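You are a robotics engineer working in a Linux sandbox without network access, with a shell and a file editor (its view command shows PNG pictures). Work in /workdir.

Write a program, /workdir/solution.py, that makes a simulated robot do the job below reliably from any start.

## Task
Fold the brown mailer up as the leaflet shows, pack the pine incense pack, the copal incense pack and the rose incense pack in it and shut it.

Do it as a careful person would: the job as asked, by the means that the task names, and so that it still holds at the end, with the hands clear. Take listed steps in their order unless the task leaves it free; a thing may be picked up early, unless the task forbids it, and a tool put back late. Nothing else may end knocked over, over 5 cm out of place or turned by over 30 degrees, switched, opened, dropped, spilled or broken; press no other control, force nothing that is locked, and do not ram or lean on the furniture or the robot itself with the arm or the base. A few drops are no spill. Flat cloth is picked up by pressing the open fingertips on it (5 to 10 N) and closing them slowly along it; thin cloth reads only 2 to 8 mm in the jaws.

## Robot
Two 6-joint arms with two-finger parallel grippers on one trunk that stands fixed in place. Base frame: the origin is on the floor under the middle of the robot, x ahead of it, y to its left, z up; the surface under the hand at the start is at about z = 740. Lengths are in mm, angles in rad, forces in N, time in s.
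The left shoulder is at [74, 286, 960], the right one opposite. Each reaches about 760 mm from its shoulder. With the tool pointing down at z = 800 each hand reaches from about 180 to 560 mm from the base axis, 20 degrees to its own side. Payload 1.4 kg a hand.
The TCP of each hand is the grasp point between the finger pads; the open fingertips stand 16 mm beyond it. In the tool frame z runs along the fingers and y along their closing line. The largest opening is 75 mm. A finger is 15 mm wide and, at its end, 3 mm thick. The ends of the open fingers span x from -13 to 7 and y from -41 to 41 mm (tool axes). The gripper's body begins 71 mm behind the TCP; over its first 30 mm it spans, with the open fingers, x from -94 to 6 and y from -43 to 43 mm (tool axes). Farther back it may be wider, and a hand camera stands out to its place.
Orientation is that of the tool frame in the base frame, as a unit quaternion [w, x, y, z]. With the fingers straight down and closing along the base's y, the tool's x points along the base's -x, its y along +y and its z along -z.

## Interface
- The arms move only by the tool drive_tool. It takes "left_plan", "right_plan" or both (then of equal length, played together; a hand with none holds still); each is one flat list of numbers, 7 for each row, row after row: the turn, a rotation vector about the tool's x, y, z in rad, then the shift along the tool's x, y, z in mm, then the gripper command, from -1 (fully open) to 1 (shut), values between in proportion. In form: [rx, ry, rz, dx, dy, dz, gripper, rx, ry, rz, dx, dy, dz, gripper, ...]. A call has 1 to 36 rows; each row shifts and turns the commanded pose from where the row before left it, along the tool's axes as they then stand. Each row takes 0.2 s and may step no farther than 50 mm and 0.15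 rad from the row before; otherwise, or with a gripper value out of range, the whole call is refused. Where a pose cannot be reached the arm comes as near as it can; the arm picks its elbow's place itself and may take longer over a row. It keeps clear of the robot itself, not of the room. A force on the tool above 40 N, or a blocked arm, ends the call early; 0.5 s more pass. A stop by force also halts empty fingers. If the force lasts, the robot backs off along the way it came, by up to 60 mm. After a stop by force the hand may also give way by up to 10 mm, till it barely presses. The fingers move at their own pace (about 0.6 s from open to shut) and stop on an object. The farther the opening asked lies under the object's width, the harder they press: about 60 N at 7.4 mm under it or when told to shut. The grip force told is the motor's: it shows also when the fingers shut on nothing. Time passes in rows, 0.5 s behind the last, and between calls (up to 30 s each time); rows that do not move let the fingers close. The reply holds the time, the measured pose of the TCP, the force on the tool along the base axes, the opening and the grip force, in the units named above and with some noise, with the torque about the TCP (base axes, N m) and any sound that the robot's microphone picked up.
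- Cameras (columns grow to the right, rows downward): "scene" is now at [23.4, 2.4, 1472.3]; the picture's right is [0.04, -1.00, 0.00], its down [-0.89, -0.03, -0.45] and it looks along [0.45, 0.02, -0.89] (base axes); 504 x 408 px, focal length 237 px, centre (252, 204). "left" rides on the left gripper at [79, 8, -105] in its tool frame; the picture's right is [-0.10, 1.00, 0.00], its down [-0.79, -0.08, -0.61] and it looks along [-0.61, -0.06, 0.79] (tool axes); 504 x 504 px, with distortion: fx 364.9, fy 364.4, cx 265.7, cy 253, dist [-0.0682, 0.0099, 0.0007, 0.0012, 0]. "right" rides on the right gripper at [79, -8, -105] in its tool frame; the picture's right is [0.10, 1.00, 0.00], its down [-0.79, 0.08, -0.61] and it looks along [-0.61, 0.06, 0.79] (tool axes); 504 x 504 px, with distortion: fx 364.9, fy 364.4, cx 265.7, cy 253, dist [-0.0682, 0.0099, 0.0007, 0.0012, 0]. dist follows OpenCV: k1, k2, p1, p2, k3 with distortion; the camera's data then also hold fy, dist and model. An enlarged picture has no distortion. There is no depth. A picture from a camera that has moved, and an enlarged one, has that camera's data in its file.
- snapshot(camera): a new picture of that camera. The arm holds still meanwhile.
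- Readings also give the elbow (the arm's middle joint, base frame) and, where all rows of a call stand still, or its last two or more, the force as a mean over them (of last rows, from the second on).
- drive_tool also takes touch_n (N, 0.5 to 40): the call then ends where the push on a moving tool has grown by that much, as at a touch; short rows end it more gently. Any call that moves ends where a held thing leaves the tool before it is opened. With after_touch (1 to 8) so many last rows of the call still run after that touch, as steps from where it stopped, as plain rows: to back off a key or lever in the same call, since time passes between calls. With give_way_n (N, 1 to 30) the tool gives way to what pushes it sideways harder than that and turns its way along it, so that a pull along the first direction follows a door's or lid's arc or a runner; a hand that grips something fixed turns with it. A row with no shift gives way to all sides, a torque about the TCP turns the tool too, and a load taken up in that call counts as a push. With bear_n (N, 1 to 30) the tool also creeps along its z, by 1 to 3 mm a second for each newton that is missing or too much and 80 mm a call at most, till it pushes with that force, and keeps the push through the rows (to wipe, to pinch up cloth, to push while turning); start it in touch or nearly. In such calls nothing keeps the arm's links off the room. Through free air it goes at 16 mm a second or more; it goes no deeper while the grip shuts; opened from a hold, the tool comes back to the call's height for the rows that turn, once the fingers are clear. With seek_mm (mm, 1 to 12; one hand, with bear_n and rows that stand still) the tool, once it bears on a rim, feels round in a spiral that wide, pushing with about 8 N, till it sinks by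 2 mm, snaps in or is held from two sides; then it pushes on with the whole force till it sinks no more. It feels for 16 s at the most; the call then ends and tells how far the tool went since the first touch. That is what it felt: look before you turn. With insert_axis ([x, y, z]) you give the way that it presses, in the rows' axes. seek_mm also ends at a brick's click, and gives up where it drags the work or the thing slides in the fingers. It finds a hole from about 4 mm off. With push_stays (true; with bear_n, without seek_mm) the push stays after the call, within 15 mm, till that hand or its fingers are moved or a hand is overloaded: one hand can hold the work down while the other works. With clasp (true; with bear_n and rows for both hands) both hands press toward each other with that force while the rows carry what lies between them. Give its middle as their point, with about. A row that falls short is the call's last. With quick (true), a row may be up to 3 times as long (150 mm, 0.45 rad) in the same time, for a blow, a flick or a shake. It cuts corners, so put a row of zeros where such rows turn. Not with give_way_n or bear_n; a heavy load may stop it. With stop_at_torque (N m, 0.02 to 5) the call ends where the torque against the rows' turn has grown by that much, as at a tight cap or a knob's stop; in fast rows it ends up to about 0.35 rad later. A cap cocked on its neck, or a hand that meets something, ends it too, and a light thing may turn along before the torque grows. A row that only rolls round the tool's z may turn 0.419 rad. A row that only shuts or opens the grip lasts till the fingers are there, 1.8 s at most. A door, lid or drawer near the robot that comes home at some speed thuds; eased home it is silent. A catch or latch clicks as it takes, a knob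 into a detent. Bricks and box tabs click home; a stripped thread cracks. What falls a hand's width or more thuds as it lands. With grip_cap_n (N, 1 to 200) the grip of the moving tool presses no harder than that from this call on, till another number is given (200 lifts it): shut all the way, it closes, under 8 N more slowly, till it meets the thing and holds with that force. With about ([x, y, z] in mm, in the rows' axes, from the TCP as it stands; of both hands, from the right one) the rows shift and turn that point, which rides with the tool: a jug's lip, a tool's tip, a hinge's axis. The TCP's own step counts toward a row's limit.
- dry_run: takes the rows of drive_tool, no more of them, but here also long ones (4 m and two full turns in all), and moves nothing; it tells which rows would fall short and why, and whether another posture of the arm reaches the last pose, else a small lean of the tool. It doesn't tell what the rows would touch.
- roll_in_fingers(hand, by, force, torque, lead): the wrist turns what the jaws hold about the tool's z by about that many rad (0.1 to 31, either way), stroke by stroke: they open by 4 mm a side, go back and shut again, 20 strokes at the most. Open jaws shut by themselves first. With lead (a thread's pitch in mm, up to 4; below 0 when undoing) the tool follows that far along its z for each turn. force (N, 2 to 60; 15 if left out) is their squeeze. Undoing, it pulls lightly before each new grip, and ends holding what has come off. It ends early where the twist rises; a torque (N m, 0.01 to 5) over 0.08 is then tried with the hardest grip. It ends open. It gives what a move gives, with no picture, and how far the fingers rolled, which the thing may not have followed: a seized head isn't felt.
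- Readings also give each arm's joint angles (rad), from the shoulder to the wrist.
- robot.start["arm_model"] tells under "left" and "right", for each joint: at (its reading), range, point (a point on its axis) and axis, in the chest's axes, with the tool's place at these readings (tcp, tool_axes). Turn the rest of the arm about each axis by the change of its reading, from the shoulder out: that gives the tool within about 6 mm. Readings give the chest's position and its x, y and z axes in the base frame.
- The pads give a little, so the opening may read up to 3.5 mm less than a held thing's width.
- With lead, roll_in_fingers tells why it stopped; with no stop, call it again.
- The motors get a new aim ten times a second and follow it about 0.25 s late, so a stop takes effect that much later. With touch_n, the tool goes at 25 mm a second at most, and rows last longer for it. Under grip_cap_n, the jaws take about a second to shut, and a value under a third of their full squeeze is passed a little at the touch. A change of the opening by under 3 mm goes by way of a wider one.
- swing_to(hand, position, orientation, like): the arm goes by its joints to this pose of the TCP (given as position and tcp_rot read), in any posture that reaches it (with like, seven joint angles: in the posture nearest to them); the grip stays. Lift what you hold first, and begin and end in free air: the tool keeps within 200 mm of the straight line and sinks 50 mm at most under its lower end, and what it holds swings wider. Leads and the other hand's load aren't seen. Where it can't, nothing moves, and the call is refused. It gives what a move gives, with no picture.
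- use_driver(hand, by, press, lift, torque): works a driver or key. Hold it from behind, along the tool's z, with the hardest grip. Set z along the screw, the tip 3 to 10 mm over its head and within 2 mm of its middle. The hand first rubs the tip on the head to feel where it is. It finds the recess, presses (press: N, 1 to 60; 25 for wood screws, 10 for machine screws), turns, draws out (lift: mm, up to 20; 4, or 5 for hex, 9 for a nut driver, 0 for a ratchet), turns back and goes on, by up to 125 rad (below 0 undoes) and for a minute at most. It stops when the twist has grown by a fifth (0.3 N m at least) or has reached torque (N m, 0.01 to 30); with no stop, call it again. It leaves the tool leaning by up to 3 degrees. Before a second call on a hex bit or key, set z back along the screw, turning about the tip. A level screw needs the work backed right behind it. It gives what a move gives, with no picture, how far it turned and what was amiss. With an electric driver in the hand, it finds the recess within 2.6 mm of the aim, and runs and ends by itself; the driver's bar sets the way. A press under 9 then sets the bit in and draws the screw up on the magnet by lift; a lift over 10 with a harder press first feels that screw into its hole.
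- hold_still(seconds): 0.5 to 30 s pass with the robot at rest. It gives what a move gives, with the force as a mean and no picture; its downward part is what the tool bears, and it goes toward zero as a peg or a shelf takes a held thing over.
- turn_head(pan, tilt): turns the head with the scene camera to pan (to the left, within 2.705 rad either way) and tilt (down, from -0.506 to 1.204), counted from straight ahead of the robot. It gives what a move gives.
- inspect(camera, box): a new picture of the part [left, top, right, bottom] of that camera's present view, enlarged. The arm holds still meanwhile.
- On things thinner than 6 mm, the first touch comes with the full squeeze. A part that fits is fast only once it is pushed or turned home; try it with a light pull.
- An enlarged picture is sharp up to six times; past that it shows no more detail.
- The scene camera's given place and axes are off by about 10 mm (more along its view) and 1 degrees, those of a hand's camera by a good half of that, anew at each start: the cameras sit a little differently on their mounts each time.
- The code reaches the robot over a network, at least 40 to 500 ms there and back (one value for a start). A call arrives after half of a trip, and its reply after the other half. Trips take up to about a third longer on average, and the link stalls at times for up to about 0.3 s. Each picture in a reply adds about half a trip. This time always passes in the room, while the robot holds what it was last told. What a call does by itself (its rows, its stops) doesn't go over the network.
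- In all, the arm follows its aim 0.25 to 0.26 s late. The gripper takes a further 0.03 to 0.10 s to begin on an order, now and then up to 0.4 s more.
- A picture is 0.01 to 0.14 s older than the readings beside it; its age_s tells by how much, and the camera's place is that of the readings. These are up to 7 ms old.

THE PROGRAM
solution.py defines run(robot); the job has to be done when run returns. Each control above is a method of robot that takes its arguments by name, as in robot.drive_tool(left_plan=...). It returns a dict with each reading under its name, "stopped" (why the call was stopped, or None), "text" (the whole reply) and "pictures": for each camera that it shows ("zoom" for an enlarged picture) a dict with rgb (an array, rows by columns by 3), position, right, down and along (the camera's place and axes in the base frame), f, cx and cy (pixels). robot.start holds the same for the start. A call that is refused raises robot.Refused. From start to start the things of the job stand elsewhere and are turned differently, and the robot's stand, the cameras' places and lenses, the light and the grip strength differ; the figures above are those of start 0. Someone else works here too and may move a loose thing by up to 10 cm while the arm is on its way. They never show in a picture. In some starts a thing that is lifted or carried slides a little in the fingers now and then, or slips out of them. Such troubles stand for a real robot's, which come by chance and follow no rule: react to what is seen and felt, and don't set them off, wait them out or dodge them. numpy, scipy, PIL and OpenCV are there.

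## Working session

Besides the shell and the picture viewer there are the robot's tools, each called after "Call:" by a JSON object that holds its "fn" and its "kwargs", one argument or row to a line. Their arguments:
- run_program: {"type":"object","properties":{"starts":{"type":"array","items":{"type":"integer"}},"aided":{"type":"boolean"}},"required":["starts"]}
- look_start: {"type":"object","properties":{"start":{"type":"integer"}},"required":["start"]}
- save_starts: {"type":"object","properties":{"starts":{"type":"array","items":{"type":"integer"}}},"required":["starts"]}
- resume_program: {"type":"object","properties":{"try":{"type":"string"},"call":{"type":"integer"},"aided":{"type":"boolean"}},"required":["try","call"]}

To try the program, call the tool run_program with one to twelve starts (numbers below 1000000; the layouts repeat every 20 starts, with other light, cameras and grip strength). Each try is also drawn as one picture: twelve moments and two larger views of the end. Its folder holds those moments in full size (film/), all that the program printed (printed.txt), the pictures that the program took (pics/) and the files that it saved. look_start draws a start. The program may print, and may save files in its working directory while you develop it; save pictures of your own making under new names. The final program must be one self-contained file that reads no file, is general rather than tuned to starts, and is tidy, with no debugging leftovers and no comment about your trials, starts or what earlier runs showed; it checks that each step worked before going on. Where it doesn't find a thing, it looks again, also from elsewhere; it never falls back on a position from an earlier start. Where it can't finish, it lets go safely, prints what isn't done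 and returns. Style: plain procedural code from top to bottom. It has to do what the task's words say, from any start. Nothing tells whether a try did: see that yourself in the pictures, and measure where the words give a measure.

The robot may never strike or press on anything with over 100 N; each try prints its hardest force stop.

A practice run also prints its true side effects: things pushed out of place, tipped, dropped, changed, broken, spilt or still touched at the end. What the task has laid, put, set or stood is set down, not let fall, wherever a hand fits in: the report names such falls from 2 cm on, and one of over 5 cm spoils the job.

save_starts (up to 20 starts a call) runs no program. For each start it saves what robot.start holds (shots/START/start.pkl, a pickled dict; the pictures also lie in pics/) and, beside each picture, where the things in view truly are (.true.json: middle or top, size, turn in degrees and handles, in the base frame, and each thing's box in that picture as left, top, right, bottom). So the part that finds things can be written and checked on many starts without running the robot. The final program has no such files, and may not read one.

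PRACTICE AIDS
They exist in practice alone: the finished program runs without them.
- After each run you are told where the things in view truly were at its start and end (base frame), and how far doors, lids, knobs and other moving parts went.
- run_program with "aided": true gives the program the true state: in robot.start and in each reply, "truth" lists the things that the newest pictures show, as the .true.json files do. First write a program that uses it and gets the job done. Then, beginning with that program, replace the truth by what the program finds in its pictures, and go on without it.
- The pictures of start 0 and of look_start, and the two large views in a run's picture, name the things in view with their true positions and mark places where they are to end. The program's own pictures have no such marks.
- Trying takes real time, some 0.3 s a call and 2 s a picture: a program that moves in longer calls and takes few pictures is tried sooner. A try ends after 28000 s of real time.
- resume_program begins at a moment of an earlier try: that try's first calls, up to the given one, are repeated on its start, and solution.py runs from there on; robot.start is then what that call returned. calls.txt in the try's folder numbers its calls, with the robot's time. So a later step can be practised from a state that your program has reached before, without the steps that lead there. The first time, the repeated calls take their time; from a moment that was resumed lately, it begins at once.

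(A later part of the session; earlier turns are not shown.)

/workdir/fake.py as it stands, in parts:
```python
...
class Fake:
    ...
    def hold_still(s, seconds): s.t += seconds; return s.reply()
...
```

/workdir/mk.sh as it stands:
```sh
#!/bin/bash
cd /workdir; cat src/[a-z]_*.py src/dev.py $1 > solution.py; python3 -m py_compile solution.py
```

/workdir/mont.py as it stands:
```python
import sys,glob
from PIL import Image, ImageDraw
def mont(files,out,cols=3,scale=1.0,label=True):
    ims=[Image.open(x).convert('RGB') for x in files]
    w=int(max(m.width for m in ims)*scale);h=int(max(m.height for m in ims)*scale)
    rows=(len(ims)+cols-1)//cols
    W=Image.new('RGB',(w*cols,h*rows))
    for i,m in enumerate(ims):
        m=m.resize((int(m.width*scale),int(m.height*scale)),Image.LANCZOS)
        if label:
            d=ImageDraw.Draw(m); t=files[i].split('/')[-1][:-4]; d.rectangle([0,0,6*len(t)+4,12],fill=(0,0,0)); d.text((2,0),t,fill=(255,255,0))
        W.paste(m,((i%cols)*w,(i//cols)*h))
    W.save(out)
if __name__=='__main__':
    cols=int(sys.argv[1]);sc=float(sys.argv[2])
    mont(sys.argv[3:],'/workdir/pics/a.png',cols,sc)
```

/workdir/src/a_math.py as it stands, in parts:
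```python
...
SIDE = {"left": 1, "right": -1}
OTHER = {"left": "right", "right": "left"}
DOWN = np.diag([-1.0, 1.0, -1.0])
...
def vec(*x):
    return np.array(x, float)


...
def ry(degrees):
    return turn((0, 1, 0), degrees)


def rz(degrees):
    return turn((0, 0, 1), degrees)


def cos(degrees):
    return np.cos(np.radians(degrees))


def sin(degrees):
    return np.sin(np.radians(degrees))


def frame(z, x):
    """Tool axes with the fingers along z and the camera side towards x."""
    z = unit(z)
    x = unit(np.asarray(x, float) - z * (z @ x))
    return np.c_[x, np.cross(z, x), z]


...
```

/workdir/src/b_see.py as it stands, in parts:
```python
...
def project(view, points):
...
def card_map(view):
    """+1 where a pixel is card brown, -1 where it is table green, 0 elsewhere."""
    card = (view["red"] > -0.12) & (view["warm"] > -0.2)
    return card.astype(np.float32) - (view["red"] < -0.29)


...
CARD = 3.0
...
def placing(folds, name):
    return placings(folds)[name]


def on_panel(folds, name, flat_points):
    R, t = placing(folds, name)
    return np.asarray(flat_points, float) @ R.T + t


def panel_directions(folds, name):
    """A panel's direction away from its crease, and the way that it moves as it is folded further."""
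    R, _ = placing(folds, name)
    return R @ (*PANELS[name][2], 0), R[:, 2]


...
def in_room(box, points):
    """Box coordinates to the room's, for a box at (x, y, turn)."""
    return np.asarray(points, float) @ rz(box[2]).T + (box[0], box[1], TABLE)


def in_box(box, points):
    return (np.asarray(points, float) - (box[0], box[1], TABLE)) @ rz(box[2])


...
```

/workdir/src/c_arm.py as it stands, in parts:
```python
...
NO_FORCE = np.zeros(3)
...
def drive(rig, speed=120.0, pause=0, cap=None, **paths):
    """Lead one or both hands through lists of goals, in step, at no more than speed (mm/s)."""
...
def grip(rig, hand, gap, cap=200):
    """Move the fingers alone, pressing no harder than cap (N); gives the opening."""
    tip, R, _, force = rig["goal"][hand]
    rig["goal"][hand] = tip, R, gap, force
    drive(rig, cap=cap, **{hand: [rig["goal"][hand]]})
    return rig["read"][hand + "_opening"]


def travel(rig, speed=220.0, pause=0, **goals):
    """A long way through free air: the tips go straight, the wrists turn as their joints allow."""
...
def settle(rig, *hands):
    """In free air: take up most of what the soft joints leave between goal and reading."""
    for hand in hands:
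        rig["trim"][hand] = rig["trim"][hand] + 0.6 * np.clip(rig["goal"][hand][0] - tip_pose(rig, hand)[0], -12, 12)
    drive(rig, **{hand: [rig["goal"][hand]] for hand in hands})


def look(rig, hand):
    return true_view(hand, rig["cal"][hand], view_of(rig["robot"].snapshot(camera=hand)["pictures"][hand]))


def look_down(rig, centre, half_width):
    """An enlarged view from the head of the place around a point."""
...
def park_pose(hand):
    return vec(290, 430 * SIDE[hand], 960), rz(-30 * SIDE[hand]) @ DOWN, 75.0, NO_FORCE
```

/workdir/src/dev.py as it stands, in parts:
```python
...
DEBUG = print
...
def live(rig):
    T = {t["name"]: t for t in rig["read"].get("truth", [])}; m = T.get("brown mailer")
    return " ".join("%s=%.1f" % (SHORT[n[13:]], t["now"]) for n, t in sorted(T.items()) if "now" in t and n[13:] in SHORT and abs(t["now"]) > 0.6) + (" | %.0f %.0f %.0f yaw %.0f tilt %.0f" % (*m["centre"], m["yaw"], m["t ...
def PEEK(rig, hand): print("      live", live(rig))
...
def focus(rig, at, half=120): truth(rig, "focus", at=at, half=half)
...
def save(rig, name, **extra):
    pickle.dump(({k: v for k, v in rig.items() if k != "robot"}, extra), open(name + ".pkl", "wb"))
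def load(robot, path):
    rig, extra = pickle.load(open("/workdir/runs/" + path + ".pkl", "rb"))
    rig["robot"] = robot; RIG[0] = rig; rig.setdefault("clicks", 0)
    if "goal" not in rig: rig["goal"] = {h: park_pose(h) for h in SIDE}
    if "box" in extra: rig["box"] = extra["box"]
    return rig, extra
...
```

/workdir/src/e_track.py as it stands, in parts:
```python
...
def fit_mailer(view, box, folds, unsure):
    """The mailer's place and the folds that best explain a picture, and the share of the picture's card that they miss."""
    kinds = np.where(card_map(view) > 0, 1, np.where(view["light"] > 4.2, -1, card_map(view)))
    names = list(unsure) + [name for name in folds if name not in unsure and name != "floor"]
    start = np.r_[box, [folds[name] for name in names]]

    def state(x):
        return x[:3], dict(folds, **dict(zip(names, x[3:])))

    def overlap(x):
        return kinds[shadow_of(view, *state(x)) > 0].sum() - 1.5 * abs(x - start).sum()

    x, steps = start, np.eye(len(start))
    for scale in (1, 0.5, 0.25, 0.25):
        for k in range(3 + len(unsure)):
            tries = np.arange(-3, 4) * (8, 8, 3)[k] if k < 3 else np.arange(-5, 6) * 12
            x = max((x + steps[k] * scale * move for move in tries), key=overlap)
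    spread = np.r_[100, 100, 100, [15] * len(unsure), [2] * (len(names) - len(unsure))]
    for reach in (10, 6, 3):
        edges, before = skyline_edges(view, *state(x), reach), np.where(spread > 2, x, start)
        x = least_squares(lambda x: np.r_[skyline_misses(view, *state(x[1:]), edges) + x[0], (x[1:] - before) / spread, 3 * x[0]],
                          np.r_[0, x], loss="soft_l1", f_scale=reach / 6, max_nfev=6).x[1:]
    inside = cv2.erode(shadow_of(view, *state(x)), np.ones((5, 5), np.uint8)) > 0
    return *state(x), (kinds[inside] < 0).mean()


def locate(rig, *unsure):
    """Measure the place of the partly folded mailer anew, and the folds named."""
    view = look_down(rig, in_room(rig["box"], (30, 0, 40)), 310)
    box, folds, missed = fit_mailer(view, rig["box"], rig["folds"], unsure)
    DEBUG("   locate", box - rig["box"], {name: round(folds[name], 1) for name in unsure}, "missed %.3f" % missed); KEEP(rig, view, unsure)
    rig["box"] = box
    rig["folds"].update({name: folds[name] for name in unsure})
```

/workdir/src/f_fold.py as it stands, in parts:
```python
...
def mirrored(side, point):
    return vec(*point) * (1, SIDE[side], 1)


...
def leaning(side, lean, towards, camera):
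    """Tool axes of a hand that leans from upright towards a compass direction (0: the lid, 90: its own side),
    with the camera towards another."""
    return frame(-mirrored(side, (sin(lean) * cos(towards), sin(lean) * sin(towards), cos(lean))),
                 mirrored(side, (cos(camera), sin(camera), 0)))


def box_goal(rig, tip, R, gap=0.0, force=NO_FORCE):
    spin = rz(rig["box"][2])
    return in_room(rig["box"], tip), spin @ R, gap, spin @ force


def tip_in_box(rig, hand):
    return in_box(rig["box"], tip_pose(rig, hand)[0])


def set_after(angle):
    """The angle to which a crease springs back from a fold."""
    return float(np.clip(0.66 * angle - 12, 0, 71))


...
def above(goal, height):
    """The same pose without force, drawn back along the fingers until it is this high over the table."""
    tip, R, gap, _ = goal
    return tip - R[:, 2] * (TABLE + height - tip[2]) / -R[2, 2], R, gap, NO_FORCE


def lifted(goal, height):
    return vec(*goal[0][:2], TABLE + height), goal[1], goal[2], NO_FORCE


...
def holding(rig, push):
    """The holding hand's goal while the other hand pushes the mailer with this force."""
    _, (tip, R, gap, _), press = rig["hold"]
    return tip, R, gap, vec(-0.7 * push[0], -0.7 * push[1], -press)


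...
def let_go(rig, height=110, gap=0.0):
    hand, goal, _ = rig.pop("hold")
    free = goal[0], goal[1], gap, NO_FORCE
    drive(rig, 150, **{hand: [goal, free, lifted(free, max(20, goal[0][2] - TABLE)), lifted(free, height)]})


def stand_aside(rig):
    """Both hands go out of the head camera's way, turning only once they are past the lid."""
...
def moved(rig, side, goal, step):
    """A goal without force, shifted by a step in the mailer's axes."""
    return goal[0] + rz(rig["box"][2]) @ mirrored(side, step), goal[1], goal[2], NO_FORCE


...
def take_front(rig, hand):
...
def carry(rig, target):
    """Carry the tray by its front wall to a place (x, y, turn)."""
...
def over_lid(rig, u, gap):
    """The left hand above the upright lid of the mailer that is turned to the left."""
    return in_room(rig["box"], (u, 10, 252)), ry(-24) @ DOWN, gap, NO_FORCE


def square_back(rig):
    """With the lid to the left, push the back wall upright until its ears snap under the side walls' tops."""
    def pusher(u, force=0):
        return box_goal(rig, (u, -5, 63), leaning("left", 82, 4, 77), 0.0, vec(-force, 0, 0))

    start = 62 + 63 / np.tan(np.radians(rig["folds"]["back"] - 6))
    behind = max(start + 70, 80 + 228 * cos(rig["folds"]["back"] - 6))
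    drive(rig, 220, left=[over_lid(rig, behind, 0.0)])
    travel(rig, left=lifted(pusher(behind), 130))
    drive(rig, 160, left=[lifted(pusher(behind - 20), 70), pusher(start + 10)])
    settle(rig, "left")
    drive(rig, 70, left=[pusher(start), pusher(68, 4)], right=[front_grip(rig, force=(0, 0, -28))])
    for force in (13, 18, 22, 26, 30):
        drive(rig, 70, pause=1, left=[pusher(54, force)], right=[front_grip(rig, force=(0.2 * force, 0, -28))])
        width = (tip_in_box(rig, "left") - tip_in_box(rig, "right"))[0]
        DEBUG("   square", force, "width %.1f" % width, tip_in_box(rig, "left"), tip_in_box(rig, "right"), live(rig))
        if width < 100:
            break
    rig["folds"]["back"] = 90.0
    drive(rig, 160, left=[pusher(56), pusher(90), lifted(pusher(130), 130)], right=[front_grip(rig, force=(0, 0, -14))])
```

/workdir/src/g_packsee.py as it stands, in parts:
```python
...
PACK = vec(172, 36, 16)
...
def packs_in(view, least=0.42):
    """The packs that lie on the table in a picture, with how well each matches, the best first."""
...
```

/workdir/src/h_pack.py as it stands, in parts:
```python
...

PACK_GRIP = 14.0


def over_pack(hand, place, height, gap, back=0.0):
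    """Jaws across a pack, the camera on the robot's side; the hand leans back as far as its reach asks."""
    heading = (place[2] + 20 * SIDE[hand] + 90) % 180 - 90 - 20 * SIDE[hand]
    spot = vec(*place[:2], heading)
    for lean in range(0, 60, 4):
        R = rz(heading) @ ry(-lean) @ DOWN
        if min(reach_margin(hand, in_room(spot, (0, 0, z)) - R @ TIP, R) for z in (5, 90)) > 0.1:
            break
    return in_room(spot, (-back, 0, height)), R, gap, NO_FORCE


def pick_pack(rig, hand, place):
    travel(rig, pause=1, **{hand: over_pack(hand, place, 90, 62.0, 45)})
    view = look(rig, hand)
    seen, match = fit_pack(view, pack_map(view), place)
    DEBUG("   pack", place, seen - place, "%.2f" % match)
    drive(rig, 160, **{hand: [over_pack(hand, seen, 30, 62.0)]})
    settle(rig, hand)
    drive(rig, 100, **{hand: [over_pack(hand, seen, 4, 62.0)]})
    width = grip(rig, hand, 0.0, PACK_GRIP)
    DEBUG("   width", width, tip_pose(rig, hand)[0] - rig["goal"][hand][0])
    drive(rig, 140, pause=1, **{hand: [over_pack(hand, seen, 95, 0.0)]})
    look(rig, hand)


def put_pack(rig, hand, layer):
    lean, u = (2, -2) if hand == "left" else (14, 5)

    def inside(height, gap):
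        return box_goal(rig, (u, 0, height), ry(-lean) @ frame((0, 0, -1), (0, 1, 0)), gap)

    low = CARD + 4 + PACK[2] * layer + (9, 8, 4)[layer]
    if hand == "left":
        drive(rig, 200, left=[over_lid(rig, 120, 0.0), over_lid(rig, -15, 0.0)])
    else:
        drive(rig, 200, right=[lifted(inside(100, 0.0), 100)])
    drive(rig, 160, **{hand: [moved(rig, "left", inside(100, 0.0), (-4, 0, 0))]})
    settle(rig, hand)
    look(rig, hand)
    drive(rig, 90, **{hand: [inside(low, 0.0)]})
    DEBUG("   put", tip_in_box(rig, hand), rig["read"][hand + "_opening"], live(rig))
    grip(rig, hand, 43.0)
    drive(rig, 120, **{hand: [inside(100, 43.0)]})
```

View /workdir/pics/a.png

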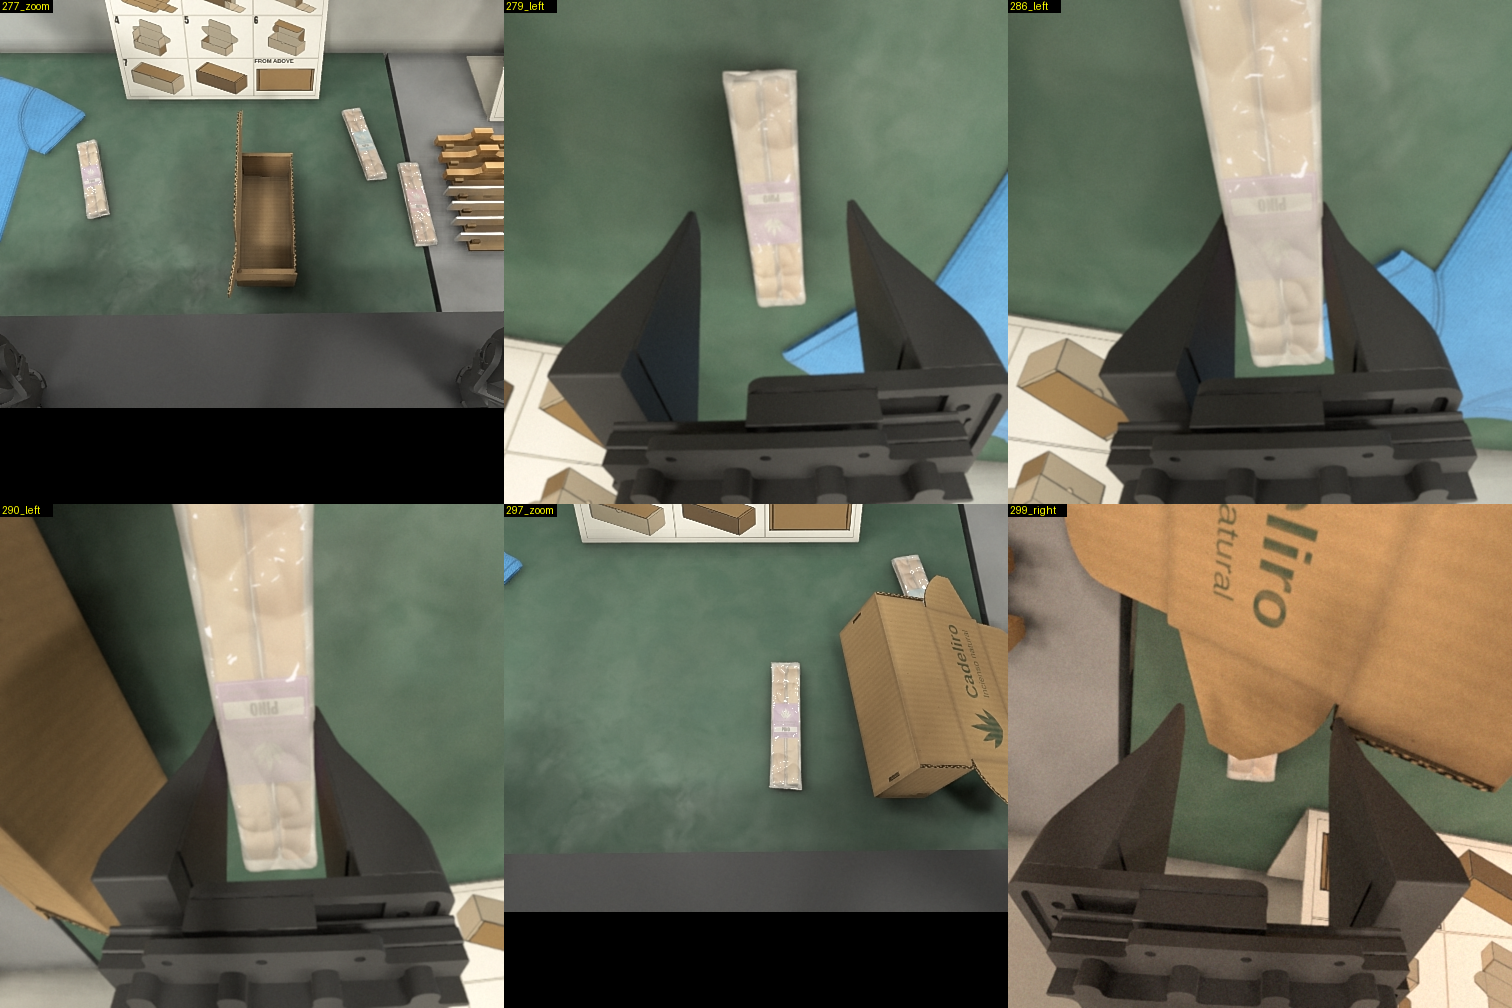

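```bash
cd /workdir
python3 - <<'EOF'
s=open('src/h_pack.py').read()
i=s.index('def put_pack(')
s=s[:i]+'''def put_pack(rig, hand, layer):
    """The hand leans towards the front wall, so that its wrist keeps clear of the upright lid."""
    def inside(height, gap):
        R = ry(-9 if hand == "right" else -19) @ frame((0, 0, -1), (0, 1, 0))
        return above(box_goal(rig, (5, -PACK_OFFSET, low), R, gap), height)

    low = CARD + 4 + PACK[2] * layer + (11, 7, 7)[layer]
    travel(rig, 180, **{hand: moved(rig, "left", inside(100, 0.0), (-70, 0, 0) if hand == "right" else (-30, 120, 0))})
    drive(rig, 160, **{hand: [inside(100, 0.0)]})
    settle(rig, hand)
    look(rig, hand)
    drive(rig, 90, **{hand: [inside(low, 0.0)]})
    DEBUG("   put", tip_in_box(rig, hand), rig["read"][hand + "_opening"], live(rig))
    grip(rig, hand, 43.0)
    drive(rig, 120, **{hand: [inside(100, 43.0), moved(rig, "left", inside(100, 43.0), (-50, 0, 0) if hand == "right" else (-20, 100, 0))]})
'''
s=s.replace("PACK_GRIP = 14.0","PACK_GRIP = 14.0\nPACK_OFFSET = 10.0").replace("(-back, 0, height)","(PACK_OFFSET - back, 0, height)").replace("62.0, 45)","62.0, 40)")
open('src/h_pack.py','w').write(s)
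s=open('src/f_fold.py').read()
s=s.replace('leaning("left", 82, 4, 77), 0.0','leaning("left", 82, 0, 90), 0.0').replace("if width < 100:","if width < 96:")
open('src/f_fold.py','w').write(s)
EOF
cat > e.py <<'EOF'
def main(robot):
    rig, _ = load(robot, "056_start3/sq"); rig["read"] = robot.hold_still(seconds=0.5)
    def check(tag, *unsure):
        locate(rig, *unsure); rig["read"] = robot.hold_still(seconds=0.5); print(tag, "%.0fs" % rig["read"]["time"], live(rig)); save(rig, tag)
    focus(rig, (0, 0, 40), 130)
    take_front(rig, "left")
    carry(rig, vec(385, 5, 110))
    let_go(rig, gap=26.0)
    drive(rig, 220, left=[over_lid(rig, -20, 0.0), over_lid(rig, 150, 0.0)])
    take_front(rig, "right")
    square_back(rig)
    let_go(rig, gap=26.0)
    travel(rig, **{hand: park_pose(hand) for hand in SIDE}); check("sq", "back", "lid")
    packs = sorted([p for p, m in packs_in(look_down(rig, vec(400, 0, 740), 480))[:3]], key=lambda p: p[1]) if "truth" in rig["read"] else [vec(405,-311,2), vec(540,-225,12), vec(459,316,18)]
    for k, place in enumerate(packs[:2]):
        pick_pack(rig, "right", place)
        put_pack(rig, "right", k)
        travel(rig, right=park_pose("right")); check("p%d" % k, "lid")
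    travel(rig, left=over_lid(rig, 150, 28.0)); drive(rig, 220, left=[over_lid(rig, -25, 28.0)])
    take_front(rig, "left")
    carry(rig, vec(376, 0, 0))
    let_go(rig, gap=26.0)
    stand_aside(rig); check("back", "lid")
    pick_pack(rig, "left", packs[2]); put_pack(rig, "left", 2)
    stand_aside(rig); check("packed", "lid")
EOF
./mk.sh e.py; python3 fake.py | grep -v '/front'
```

```text
  ?? carry:1185 main:1443 | lpanel -41 j5/tuck @18/21
  ?? carry:1186 main:1443 | lpanel -40 j5/tuck @0/1
sq 51s None
p0 72s None
  ?? pick_pack:1304 main:1452 | rreach -3 J3 @3/5
p1 93s None
  ?? carry:1185 main:1457 | lpanel -21 cam/lid @10/21
  ?? carry:1186 main:1457 | lpanel -5 rail/lid @0/1
back 118s None
packed 142s None
fake ok, 142 s, 81 calls
```

```bash
cd /workdir && python3 - <<'EOF'
s=open('src/h_pack.py').read()
s=s.replace("in_room(spot, (0, 0, z))","in_room(spot, (PACK_OFFSET, 0, z))").replace("for z in (5, 90)","for z in (5, 100)")
s=s.replace('''    def inside(height, gap):
        R = ry(-9 if hand == "right" else -19) @ frame((0, 0, -1), (0, 1, 0))
''','''    pitch = np.degrees(np.arccos(min(-rig["goal"][hand][1][2, 2], 1)))
    R = ry(-9 if hand == "right" else -19) @ rz(-90) @ ry(-pitch) @ DOWN
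    DEBUG("   pitch", pitch)

    def inside(height, gap):
''')
open('src/h_pack.py','w').write(s)
EOF
./mk.sh e.py; python3 fake.py | grep -v '/front\|carry'
```

```text
sq 51s None
p0 72s None
p1 93s None
back 118s None
packed 142s None
fake ok, 142 s, 81 calls
```

Call:
{"fn": "resume_program", "kwargs": {
  "try": "056_start3",
  "call": 200,
  "aided": true
}}

```text
start 3: the program ran to its end; ended at 480 s after 100 calls; force stops 0; side effects: none; picture: runs/059_start3/film.png
truly, at the start (base frame, mm): brown mailer middle [362.0, -10.0, 741.0], turned -93.0 degrees; pine incense pack middle [450.0, 313.0, 748.0], turned -72.0 degrees; brown mailer inside top [366.0, -10.0, 743.0], turned -93.0 degrees; copal incense pack middle [530.0, -226.0, 748.0], turned -79.0 degrees; rose incense pack middle [392.0, -311.0, 748.0], turned -89.0 degrees; brown mailer right inner wall middle [352.0, -236.0, 741.0], turned to -0.0 degrees (shut 90.0, open 0.0); brown mailer right wall top middle [353.0, -198.0, 741.0], turned to -0.0 degrees (shut 90.0, open 0.0); brown mailer right outer wall middle [355.0, -159.0, 741.0], turned to -0.0 degrees (shut 90.0, open 0.0); brown mailer right back ear middle [437.0, -145.0, 741.0], turned to 0.0 degrees (shut 90.0, open 0.0); brown mailer right front ear middle [275.0, -137.0, 741.0], turned to -0.0 degrees (shut 90.0, open 0.0); brown mailer right lid wing middle [519.0, -145.0, 741.0], turned to 0.0 degrees (shut 90.0, open 0.0); mould wall middle [377.0, -455.0, 763.0], turned -90.0 degrees; blue t-shirt middle [489.0, 640.0, 742.0], its own corners (two of the hem, then the upper outer ends) [[229.0, 822.0, 742.0], [229.0, 458.0, 743.0], [616.0, 365.0, 743.0], [616.0, 915.0, 743.0]], the middle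 of its top edge [713.0, 640.0, 742.0], 100% lying open; mould wall middle [346.0, -455.0, 763.0], turned -90.0 degrees; mould wall middle [408.0, -455.0, 763.0], turned -90.0 degrees; mould wall middle [315.0, -455.0, 763.0], turned -90.0 degrees
truly, at the end (base frame, mm): brown mailer middle [236.0, -199.0, 741.0], turned -104.0 degrees; pine incense pack middle [440.0, -42.0, 748.0], turned -150.0 degrees; brown mailer inside top [240.0, -200.0, 743.0], turned -104.0 degrees; copal incense pack middle [264.0, -200.0, 761.0], turned 166.0 degrees; rose incense pack middle [237.0, -194.0, 751.0], turned 166.0 degrees; brown mailer right lid wing middle [251.0, -334.0, 857.0], turned to -0.0 degrees (shut 90.0, open 0.0); brown mailer tuck flap middle [279.0, -209.0, 936.0], turned to 1.4 degrees (shut 90.0, open 0.0); brown mailer right wall top middle [210.0, -306.0, 813.0], turned to 76.5 degrees (shut 90.0, open 0.0); brown mailer lid middle [281.0, -209.0, 858.0], turned to 0.2 degrees (shut 90.0, open 0.0); brown mailer right inner wall middle [211.0, -302.0, 779.0], turned to 102.8 degrees (shut 90.0, open 0.0); brown mailer right outer wall middle [210.0, -309.0, 777.0], turned to 89.7 degrees (shut 90.0, open 0.0); mould wall middle [315.0, -455.0, 763.0], turned -90.0 degrees; mould wall middle [346.0, -455.0, 763.0], turned -90.0 degrees; mould wall middle [377.0, -455.0, 763.0], turned -90.0 degrees; brown mailer back wall middle [282.0, -210.0, 777.0], turned to 90.7 degrees (shut 90.0, open 0.0); brown mailer right front ear middle [183.0, -299.0, 776.0], turned to 89.4 degrees (shut 90.0, open 0.0)
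truly, parts that move: brown mailer right inner wall turns from 90 (shut) to 0 (open) degrees: -0 at the start, -0 to 102.8 on the way, 102.8 at the end; brown mailer right wall top turns from 90 (shut) to 0 (open) degrees: -0 at the start, -0 to 77.2 on the way, 76.5 at the end; brown mailer right outer wall turns from 90 (shut) to 0 (open) degrees: -0 at the start, -0 to 89.8 on the way, 89.7 at the end; brown mailer right back ear turns from 90 (shut) to 0 (open) degrees: 0 at the start, 0 to 89.4 on the way, 89.4 at the end; brown mailer right front ear turns from 90 (shut) to 0 (open) degrees: -0 at the start, -0 to 89.4 on the way, 89.4 at the end; brown mailer right lid wing turns from 90 (shut) to 0 (open) degrees: 0 at the start, 0 to 0 on the way, -0 at the end; brown mailer left lid wing turns from 90 (shut) to 0 (open) degrees: -8.3 at the start, -29.5 to -8.3 on the way, -11.8 at the end; brown mailer left wall top turns from 90 (shut) to 0 (open) degrees: 81.3 at the start, 80.5 to 81.3 on the way, 80.5 at the end
focus | Lw=-8.3 Lt=81.3 Rt=77.2 | 361 -4 741 yaw -91 tilt 0
   box [369.   -1.5  -0.1] 2.2 B=76.4 F=90.2 Lbe=89.3 Lfe=89.4 Li=98.0 Lo=89.6 Lt=81.3 Rfe=89.4 Ri=102.2 Ro=89.7 Rt=77.1 | 360 -4 742 yaw -91 tilt 0
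   box [382.1   6.  109.4] 2.2 B=76.3 F=89.8 Lbe=89.3 Lfe=89.4 Li=98.1 Lo=89.6 Lt=81.3 Rfe=89.4 Ri=102.2 Ro=89.7 Rt=77.1 | 373 5 742 yaw 18 tilt 0
   box [386.3   7.8 109.3] 2.2 B=76.3 F=89.6 Lbe=89.3 Lfe=89.4 Li=98.1 Lo=89.6 Lt=81.3 Rfe=89.4 Ri=102.3 Ro=89.7 TUCK=-1.0 | 372 6 742 yaw 19 tilt 0
   square 13 width 104.2 [57.  -5.2 67.4] [-47.2  22.3  11.4] B=77.0 F=91.1 Lbe=89.4 Lfe=89.4 Li=98.1 Lo=89.6 Lt=81.2 Rbe=89.4 Rfe=89.4 Ri=102.3 | 372 6 744 yaw 19 tilt 3
   square 18 width 89.2 [41.7 -4.9 68.6] [-47.4  21.6  13.4] B=91.1 F=91.1 Lbe=89.4 Lfe=89.4 Li=98.5 Lo=89.7 Lt=80.8 Rbe=89.4 Ri=102.3 Rt=77.0 | 373 5 744 yaw 18 tilt 3
   locate [-5.1 -1.7 -0.4] {'back': np.float64(89.2), 'lid': np.float64(1.4)} missed 0.000
sq 379s TUCK=-1.0 | 373 5 741 yaw 18 tilt 0
   pack [ 405.5 -311.1    2.3] [ 1.   1.5 -0.2] 0.77
   width 35.6 [ 3.2  1.1 -0.2]
   pitch 1.2074182697257333e-06
   put [  3.7 -11.2  19.9] 35.6 B=91.0 F=90.9 Lbe=89.4 Li=98.5 Lo=89.7 Lt=80.8 Rbe=89.4 Ri=102.3 Rt=77.0 | 373 5 741 yaw 18 tilt 0
   locate [ 1.  -1.7 -0.1] {'lid': np.float64(-1.9)} missed 0.245
p0 403s TUCK=-1.0 | 374 4 741 yaw 18 tilt 0
   pack [ 542.1 -224.3   11.9] [ 3.1  1.5 -0.3] 0.59
   width 35.9 [ 0.3  0.7 -1.6]
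   pitch 8.000000000000071
   put [ 5.6 -9.9 34.4] 35.9 B=90.3 F=89.2 Lbe=89.4 Li=98.6 Lt=80.7 Rbe=89.4 Rfe=89.4 Ri=102.5 Ro=89.7 Rt=76.8 | 374 4 741 yaw 18 tilt 0
   locate [-0.5  0.2  0.1] {'lid': np.float64(-0.6)} missed 0.258
p1 427s TUCK=-1.0 | 374 4 741 yaw 18 tilt 0
   box [383.4   5.1 109. ] 2.2 B=90.3 F=89.2 Lbe=89.4 Li=98.6 Lo=89.7 Lt=80.7 Rfe=89.4 Ri=102.5 Ro=89.7 Rt=76.8 | 374 4 741 yaw 18 tilt 0
   box [380.6  -2.8   0.8] 2.2 B=90.1 F=87.8 Lbe=89.4 Li=98.6 Lo=89.7 Lt=80.7 Rfe=89.4 Ri=102.5 Ro=89.7 Rt=76.8 | 372 -4 741 yaw -90 tilt 0
   locate [ 0.3 -0.6  0.2] {'lid': np.float64(-0.7)} missed 0.168
back 453s Lw=-8.3 Lt=80.7 Rt=76.8 | 372 -4 741 yaw -90 tilt 0
   pack [456.2 315.3  18.4] [ 2.3 -1.1 -0.2] 0.78
   width 35.6 [1.2 0.9 0.1]
   pitch 0.0
   put [ 45.4 -36.5  93.9] 35.4 Li=98.8 Lw=-29.5 Lo=89.7 Lt=80.5 LID=-1.5 Ri=102.6 Ro=89.7 Rt=76.6 TUCK=1.4 | 238 -197 754 yaw -107 tilt 15
   locate [-37.  -53.5  -3.8] {'lid': np.float64(44.0)} missed 0.697
packed 480s B=90.7 Rfe=89.4 Ri=102.8 Rt=76.5 TUCK=1.4 | 236 -199 741 yaw -104 tilt 0
```

```bash
cd /workdir && ls runs/059_start3/pics/*.png | xargs -n1 basename | tr '\n' ' '; grep -n hold_still runs/059_start3/calls.txt | tail -5; python3 mont.py 3 1.0 $(ls runs/059_start3/pics/*.png | sed -n '6,7p;10,12p')
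```

```text
247_zoom.png 275_zoom.png 277_zoom.png 279_right.png 286_right.png 290_right.png 295_zoom.png 299_right.png 305_right.png 309_right.png 314_zoom.png 330_zoom.png 334_left.png 340_left.png 344_left.png 351_zoom.png 229:229 378.9 s hold_still
248:248 403.0 s hold_still
266:266 426.8 s hold_still
281:281 453.4 s hold_still
300:300 479.8 s hold_still
```

View /workdir/pics/a.png

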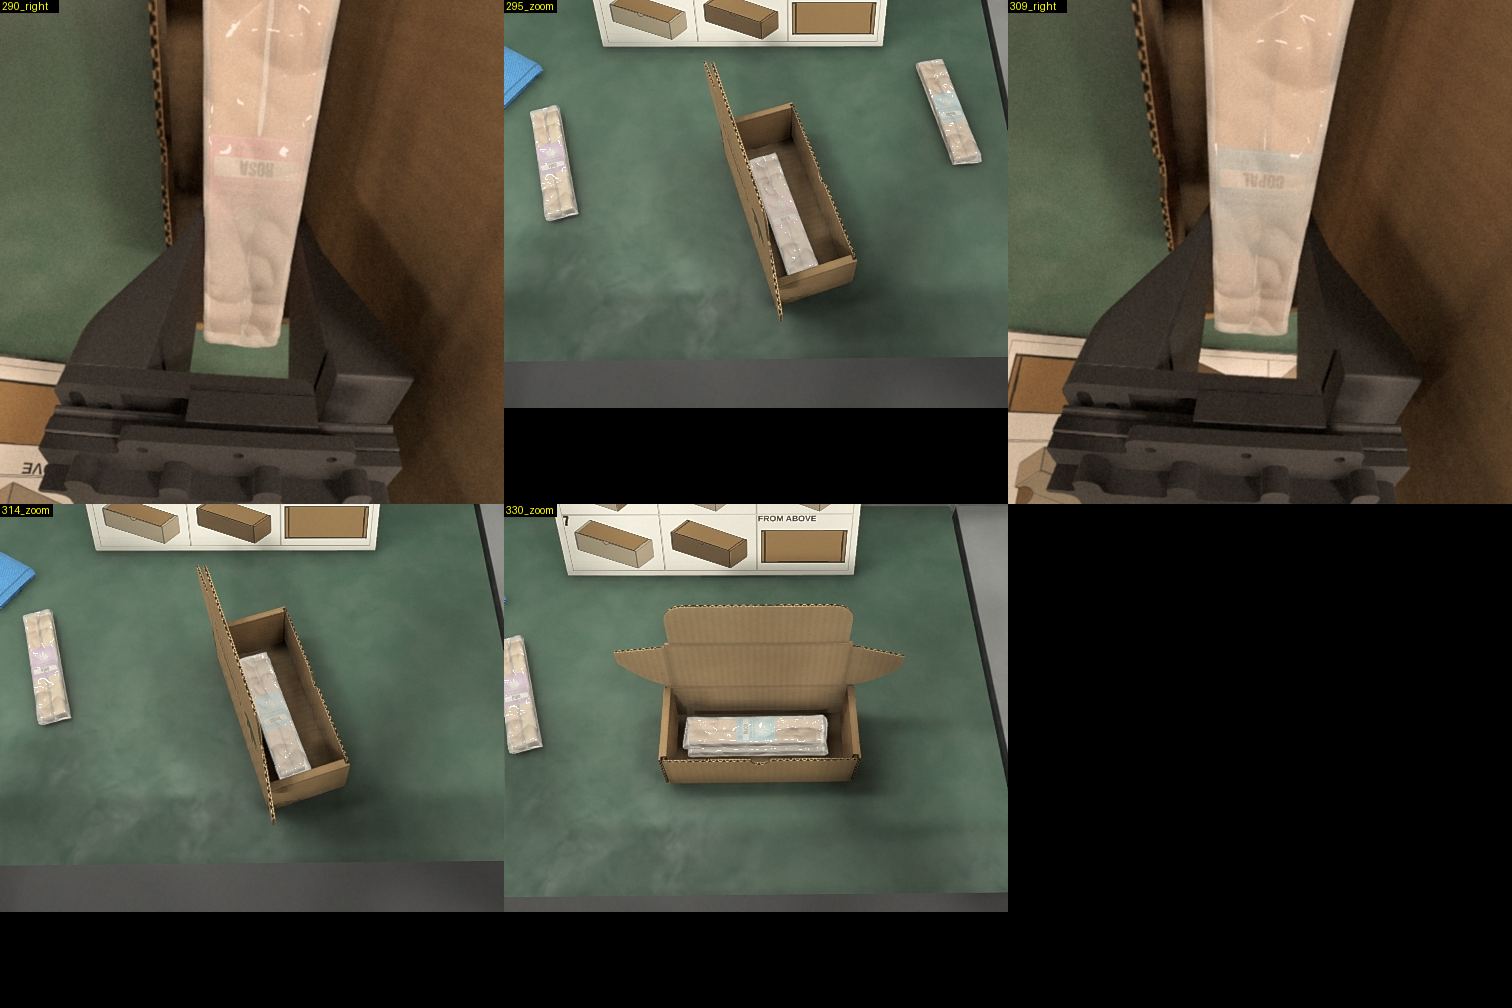

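```bash
cd /workdir
python3 - <<'EOF'
s=open('src/h_pack.py').read()
s=s.replace('''    travel(rig, 180, **{hand: moved(rig, "left", inside(100, 0.0), (-70, 0, 0) if hand == "right" else (-30, 120, 0))})
    drive(rig, 160, **{hand: [inside(100, 0.0)]})
''','''    if hand == "left":
        u, v, _ = in_box(rig["box"], rig["goal"][hand][0])
        drive(rig, 180, left=[moved(rig, hand, rig["goal"][hand], (0, max(290 - v, 0) * (u > -70), 0))])
    travel(rig, 180, **{hand: moved(rig, "left", inside(100, 0.0), (-70, 0, 0) if hand == "right" else (-40, 280, 0))})
    drive(rig, 160, **{hand: [moved(rig, "left", inside(100, 0.0), (-25, 0, 0)), inside(100, 0.0)]})
''').replace('''(-50, 0, 0) if hand == "right" else (-20, 100, 0))]})''','''(-50, 0, 0))]})''')
open('src/h_pack.py','w').write(s)
s=open('src/e_track.py').read()
s=s.replace('''    kinds = np.where(card_map(view) > 0, 1, np.where(view["light"] > 4.2, -1, card_map(view)))
''','''    kinds = np.where(card_map(view) > 0, 1, np.where(view["light"] > 4.2, -1, card_map(view)))
    hollow = project(view, in_room(box, [(u, v, z) for u in (-40, 44) for v in (-104, 104) for z in (0, 56)]))
    cv2.fillConvexPoly(kinds, cv2.convexHull(hollow.astype(np.int32)), 0)
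''')
open('src/e_track.py','w').write(s)
open('src/i_shut.py','w').write('''

# ---------------------------------------------------------------- shutting the lid

def hold_front(rig, hand):
    """Hold the tray by its front wall with a hand that leans to its own side."""
    def goal_at(inner, gap):
        return box_goal(rig, mirrored(hand, (inner - gap / 2, 40, CARD + 4)), ry(-2) @ leaning(hand, 22, 90, 90), gap)

    travel(rig, **{hand: lifted(goal_at(-36, 26.0), 100)})
    settle(rig, hand)
    drive(rig, 130, **{hand: [lifted(goal_at(-36, 26.0), 14)]})
    grip(rig, hand, 0.0)
    rig["hold"] = hand, goal_at(-47.5, 0.0), 14
    drive(rig, 100, **{hand: [holding(rig, NO_FORCE)]})


def fold_wing(rig, side, target=158):
    """One fingertip sweeps the wing round; then the jaws pinch it towards the lid, so far that it stays square."""
    def goal_at(angle, bent=0.0, gap=75.0):
        tip = vec(47.5 - 47 * sin(angle) + 3 * cos(angle) + 1.5 * (cos(angle) > 0) - bent * cos(angle), 102 + 47 * cos(angle) + 2 * sin(angle), 125)
        return box_goal(rig, mirrored(side, tip + (gap / 2, 0, 0)), leaning(side, 72, 90, 90), gap)

    start = moved(rig, side, goal_at(min(rig["folds"][side + " wing"], 80)), (16, 0, 0))
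    outside = moved(rig, side, start, (0, 50, 0))
    travel(rig, **{side: outside})
    settle(rig, side)
    drive(rig, 110, **{side: [start]})
    pinched = 3.1 + 47 * sin(target)
    sweep = [goal_at(angle, 6) for angle in np.arange(max(rig["folds"][side + " wing"], 0), 121, 20)]
    drive(rig, 90, **{side: sweep + [goal_at(135, 3, 52.0)]}); PEEK(rig, 0)
    drive(rig, 50, pause=2, **{side: [goal_at(148, 0, 34.0), goal_at(target, 0, pinched)]})
    DEBUG("   wing", in_box(rig["box"], rig["goal"][side][0]) - tip_in_box(rig, side), rig["read"][side + "_opening"], live(rig))
    drive(rig, 140, **{side: [goal_at(140, 0, 50.0), goal_at(115), goal_at(90), moved(rig, side, goal_at(90), (0, 90, 0))]})
    rig["folds"][side + " wing"] = 0.66 * target - 14


def fold_tuck(rig):
    """Take the tuck flap by its edge and turn it forwards, bearing on the lid so that the box stays put."""
    def goal_at(angle, gap=0.0, press=0, out=0):
        lid = min(angle / 4, 6) * (press > 0)
        R, t = placing(dict(rig["folds"], lid=lid, tuck=angle - lid), "tuck")
        axes = R @ rz(42) @ frame((-1, 0, 0), (0, 1, 0))
        return box_goal(rig, R @ (250, 25, CARD / 2) + t - out * axes[:, 2], axes, gap, vec(0, 0, -press))

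    rest = rig["folds"]["tuck"]
    travel(rig, left=moved(rig, "left", goal_at(rest, 44.0, 0, 60), (0, 100, 0)))
    drive(rig, 160, left=[goal_at(rest, 44.0, 0, 50)])
    settle(rig, "left")
    drive(rig, 110, left=[goal_at(rest, 44.0)])
    DEBUG("   tuck", grip(rig, "left", 0.0, 30), live(rig))
    drive(rig, 80, pause=1, left=[goal_at(angle, 0.0, 7) for angle in np.linspace(rest, 106, 9)])
    DEBUG("   tuck", in_box(rig["box"], rig["goal"]["left"][0]) - tip_in_box(rig, "left"), rig["read"]["left_opening"], live(rig))
    rest = rig["folds"]["tuck"] = max(rest, set_after(96))
    drive(rig, 120, left=[goal_at(90, 0.0, 7), goal_at(70, 0.0, 6), goal_at(rest, 0.0)])
    grip(rig, "left", 40.0)
    drive(rig, 160, left=[goal_at(rest, 40.0, 0, 60)])


def cradle_goal(rig, lid, tuck, on_tuck, pitch, gap=None):
    """Jaws astride the ridge between lid and tuck flap, one fingertip on each."""
    folds = dict(rig["folds"], back=90.0, lid=lid, tuck=tuck)
    R = ry(-pitch) @ frame((0, 0, -1), (0, 1, 0))
    front = on_panel(folds, "tuck", (210.6 + on_tuck, 0, 0))
    face = panel_directions(folds, "lid")[1]
    width = (on_panel(folds, "lid", (160, 0, 0)) - front) @ face / (R[:, 1] @ face)
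    return box_goal(rig, front + R[:, 1] * (gap or width) / 2, R, gap or width)


def lid_goal(rig, lid, radius, press=0):
    """Open jaws whose far fingertip bears on the lid at a radius from its crease."""
    R = ry(3) @ frame((0, 0, -1), (0, 1, 0))
    touch = on_panel(dict(rig["folds"], back=90.0, lid=lid), "lid", (118.7 + radius, 0, 0))
    return box_goal(rig, touch - R[:, 1] * 37.5, R, 75.0, vec(0, 0, -press))


def lower_lid(rig):
    """The jaws bend the tuck flap in and bring the lid down, so that the flap goes in behind the front wall."""
    start = cradle_goal(rig, 0, rig["folds"]["tuck"] - 8, 42, 10, 66.0)
    travel(rig, left=lifted(start, 240))
    drive(rig, 120, left=[start])
    settle(rig, "left")
    drive(rig, 70, left=[cradle_goal(rig, 0, 75, 46, 6, 62.0), cradle_goal(rig, 2, 98, 48, 2, 58.0), cradle_goal(rig, 5, 114, 48, 0)])
    DEBUG("   cradle", in_box(rig["box"], rig["goal"]["left"][0]) - tip_in_box(rig, "left"), live(rig))
    for lid, pitch in ((16, 0), (26, 2), (36, 7), (45, 13), (52, 17), (57, 19)):
        drive(rig, 60, left=[cradle_goal(rig, lid, 116 - 0.7 * max(lid - 50, 0), 50, pitch)])
        DEBUG("   cradle", lid, in_box(rig["box"], rig["goal"]["left"][0]) - tip_in_box(rig, "left"), rig["read"]["left_opening"], live(rig))
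    for lid, press in ((62, 2), (75, 4), (90, 8)):
        drive(rig, 60, left=[lid_goal(rig, lid, 42, press)])
        DEBUG("   lid", lid, in_box(rig["box"], rig["goal"]["left"][0]) - tip_in_box(rig, "left"), live(rig))
    drive(rig, 100, left=[lifted(lid_goal(rig, 90, 42), 130)])
    rig["folds"].update(lid=88.0, tuck=90.0)
''')
EOF
cat > e.py <<'EOF'
def main(robot):
    rig, _ = load(robot, "059_start3/back"); rig["read"] = robot.hold_still(seconds=0.5)
    def check(tag, *unsure):
        locate(rig, *unsure); rig["read"] = robot.hold_still(seconds=0.5); print(tag, "%.0fs" % rig["read"]["time"], live(rig)); save(rig, tag)
    pick_pack(rig, "left", vec(459,316,18)); put_pack(rig, "left", 2)
    stand_aside(rig); check("packed", "lid")
    for side in ("right", "left"):
        focus(rig, (30, 50 * SIDE[side], 120), 90)
        hold_front(rig, OTHER[side]); fold_wing(rig, side); let_go(rig, gap=24.0)
        stand_aside(rig); check(side, side + " wing", "lid")
    focus(rig, (30, 0, 140), 90)
    fold_tuck(rig); stand_aside(rig); check("tuck", "tuck", "lid")
    focus(rig, (10, 0, 110), 90)
    lower_lid(rig); stand_aside(rig); check("shut", "lid")
EOF
./mk.sh e.py; python3 fake.py | grep -v '/front'
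```

```text
packed 27s None
  ?? stand_aside:903 main:1546 | rreach -1 J6 @0/4
right 54s None
  ?? stand_aside:903 main:1546 | lreach 6 J6 @0/4
left 82s None
  ?? grip:597 fold_tuck:1381 main:1548 | lpanel 3 finger45/tuck @0/1
  ?? fold_tuck:1382 main:1548 | lreach -45 J4 @25/27; lplate -41 j4* @26/27; lpanel 3 finger45/tuck @0/27
  ?? fold_tuck:1385 main:1548 | lreach -39 J4 @0/9; lplate -32 j4 @0/9; lpanel 4 finger45/tuck @8/9
tuck 107s None
  ?? travel:609 lower_lid:1410 main:1550 | lreach -14 J4 @12/14
  ?? lower_lid:1411 main:1550 | lreach -10 J4 @0/2
  ?? lower_lid:1412 main:1550 | lreach -5 J4 @0/1
  ?? lower_lid:1413 main:1550 | lreach -1 J4 @0/6; lpanel 3 finger66/tuck @5/6
  ?? lower_lid:1416 main:1550 | lpanel -1 finger52/tuck @1/2
  ?? lower_lid:1416 main:1550 | lpanel -2 rail/tuck @1/2
  ?? lower_lid:1416 main:1550 | lpanel -3 rail/tuck @1/2
  ?? lower_lid:1416 main:1550 | lpanel -2 rail/tuck @0/2
  ?? lower_lid:1416 main:1550 | lpanel -1 finger87/tuck @0/1
  ?? lower_lid:1419 main:1550 | lpanel -6 motor/tuck @4/5
  ?? lower_lid:1419 main:1550 | lpanel -6 motor/tuck @0/2
  ?? lower_lid:1419 main:1550 | lpanel -4 motor/tuck @0/2
  ?? lower_lid:1421 main:1550 | lpanel -5 rail/tuck @2/4
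shut 131s None
fake ok, 131 s, 70 calls
```

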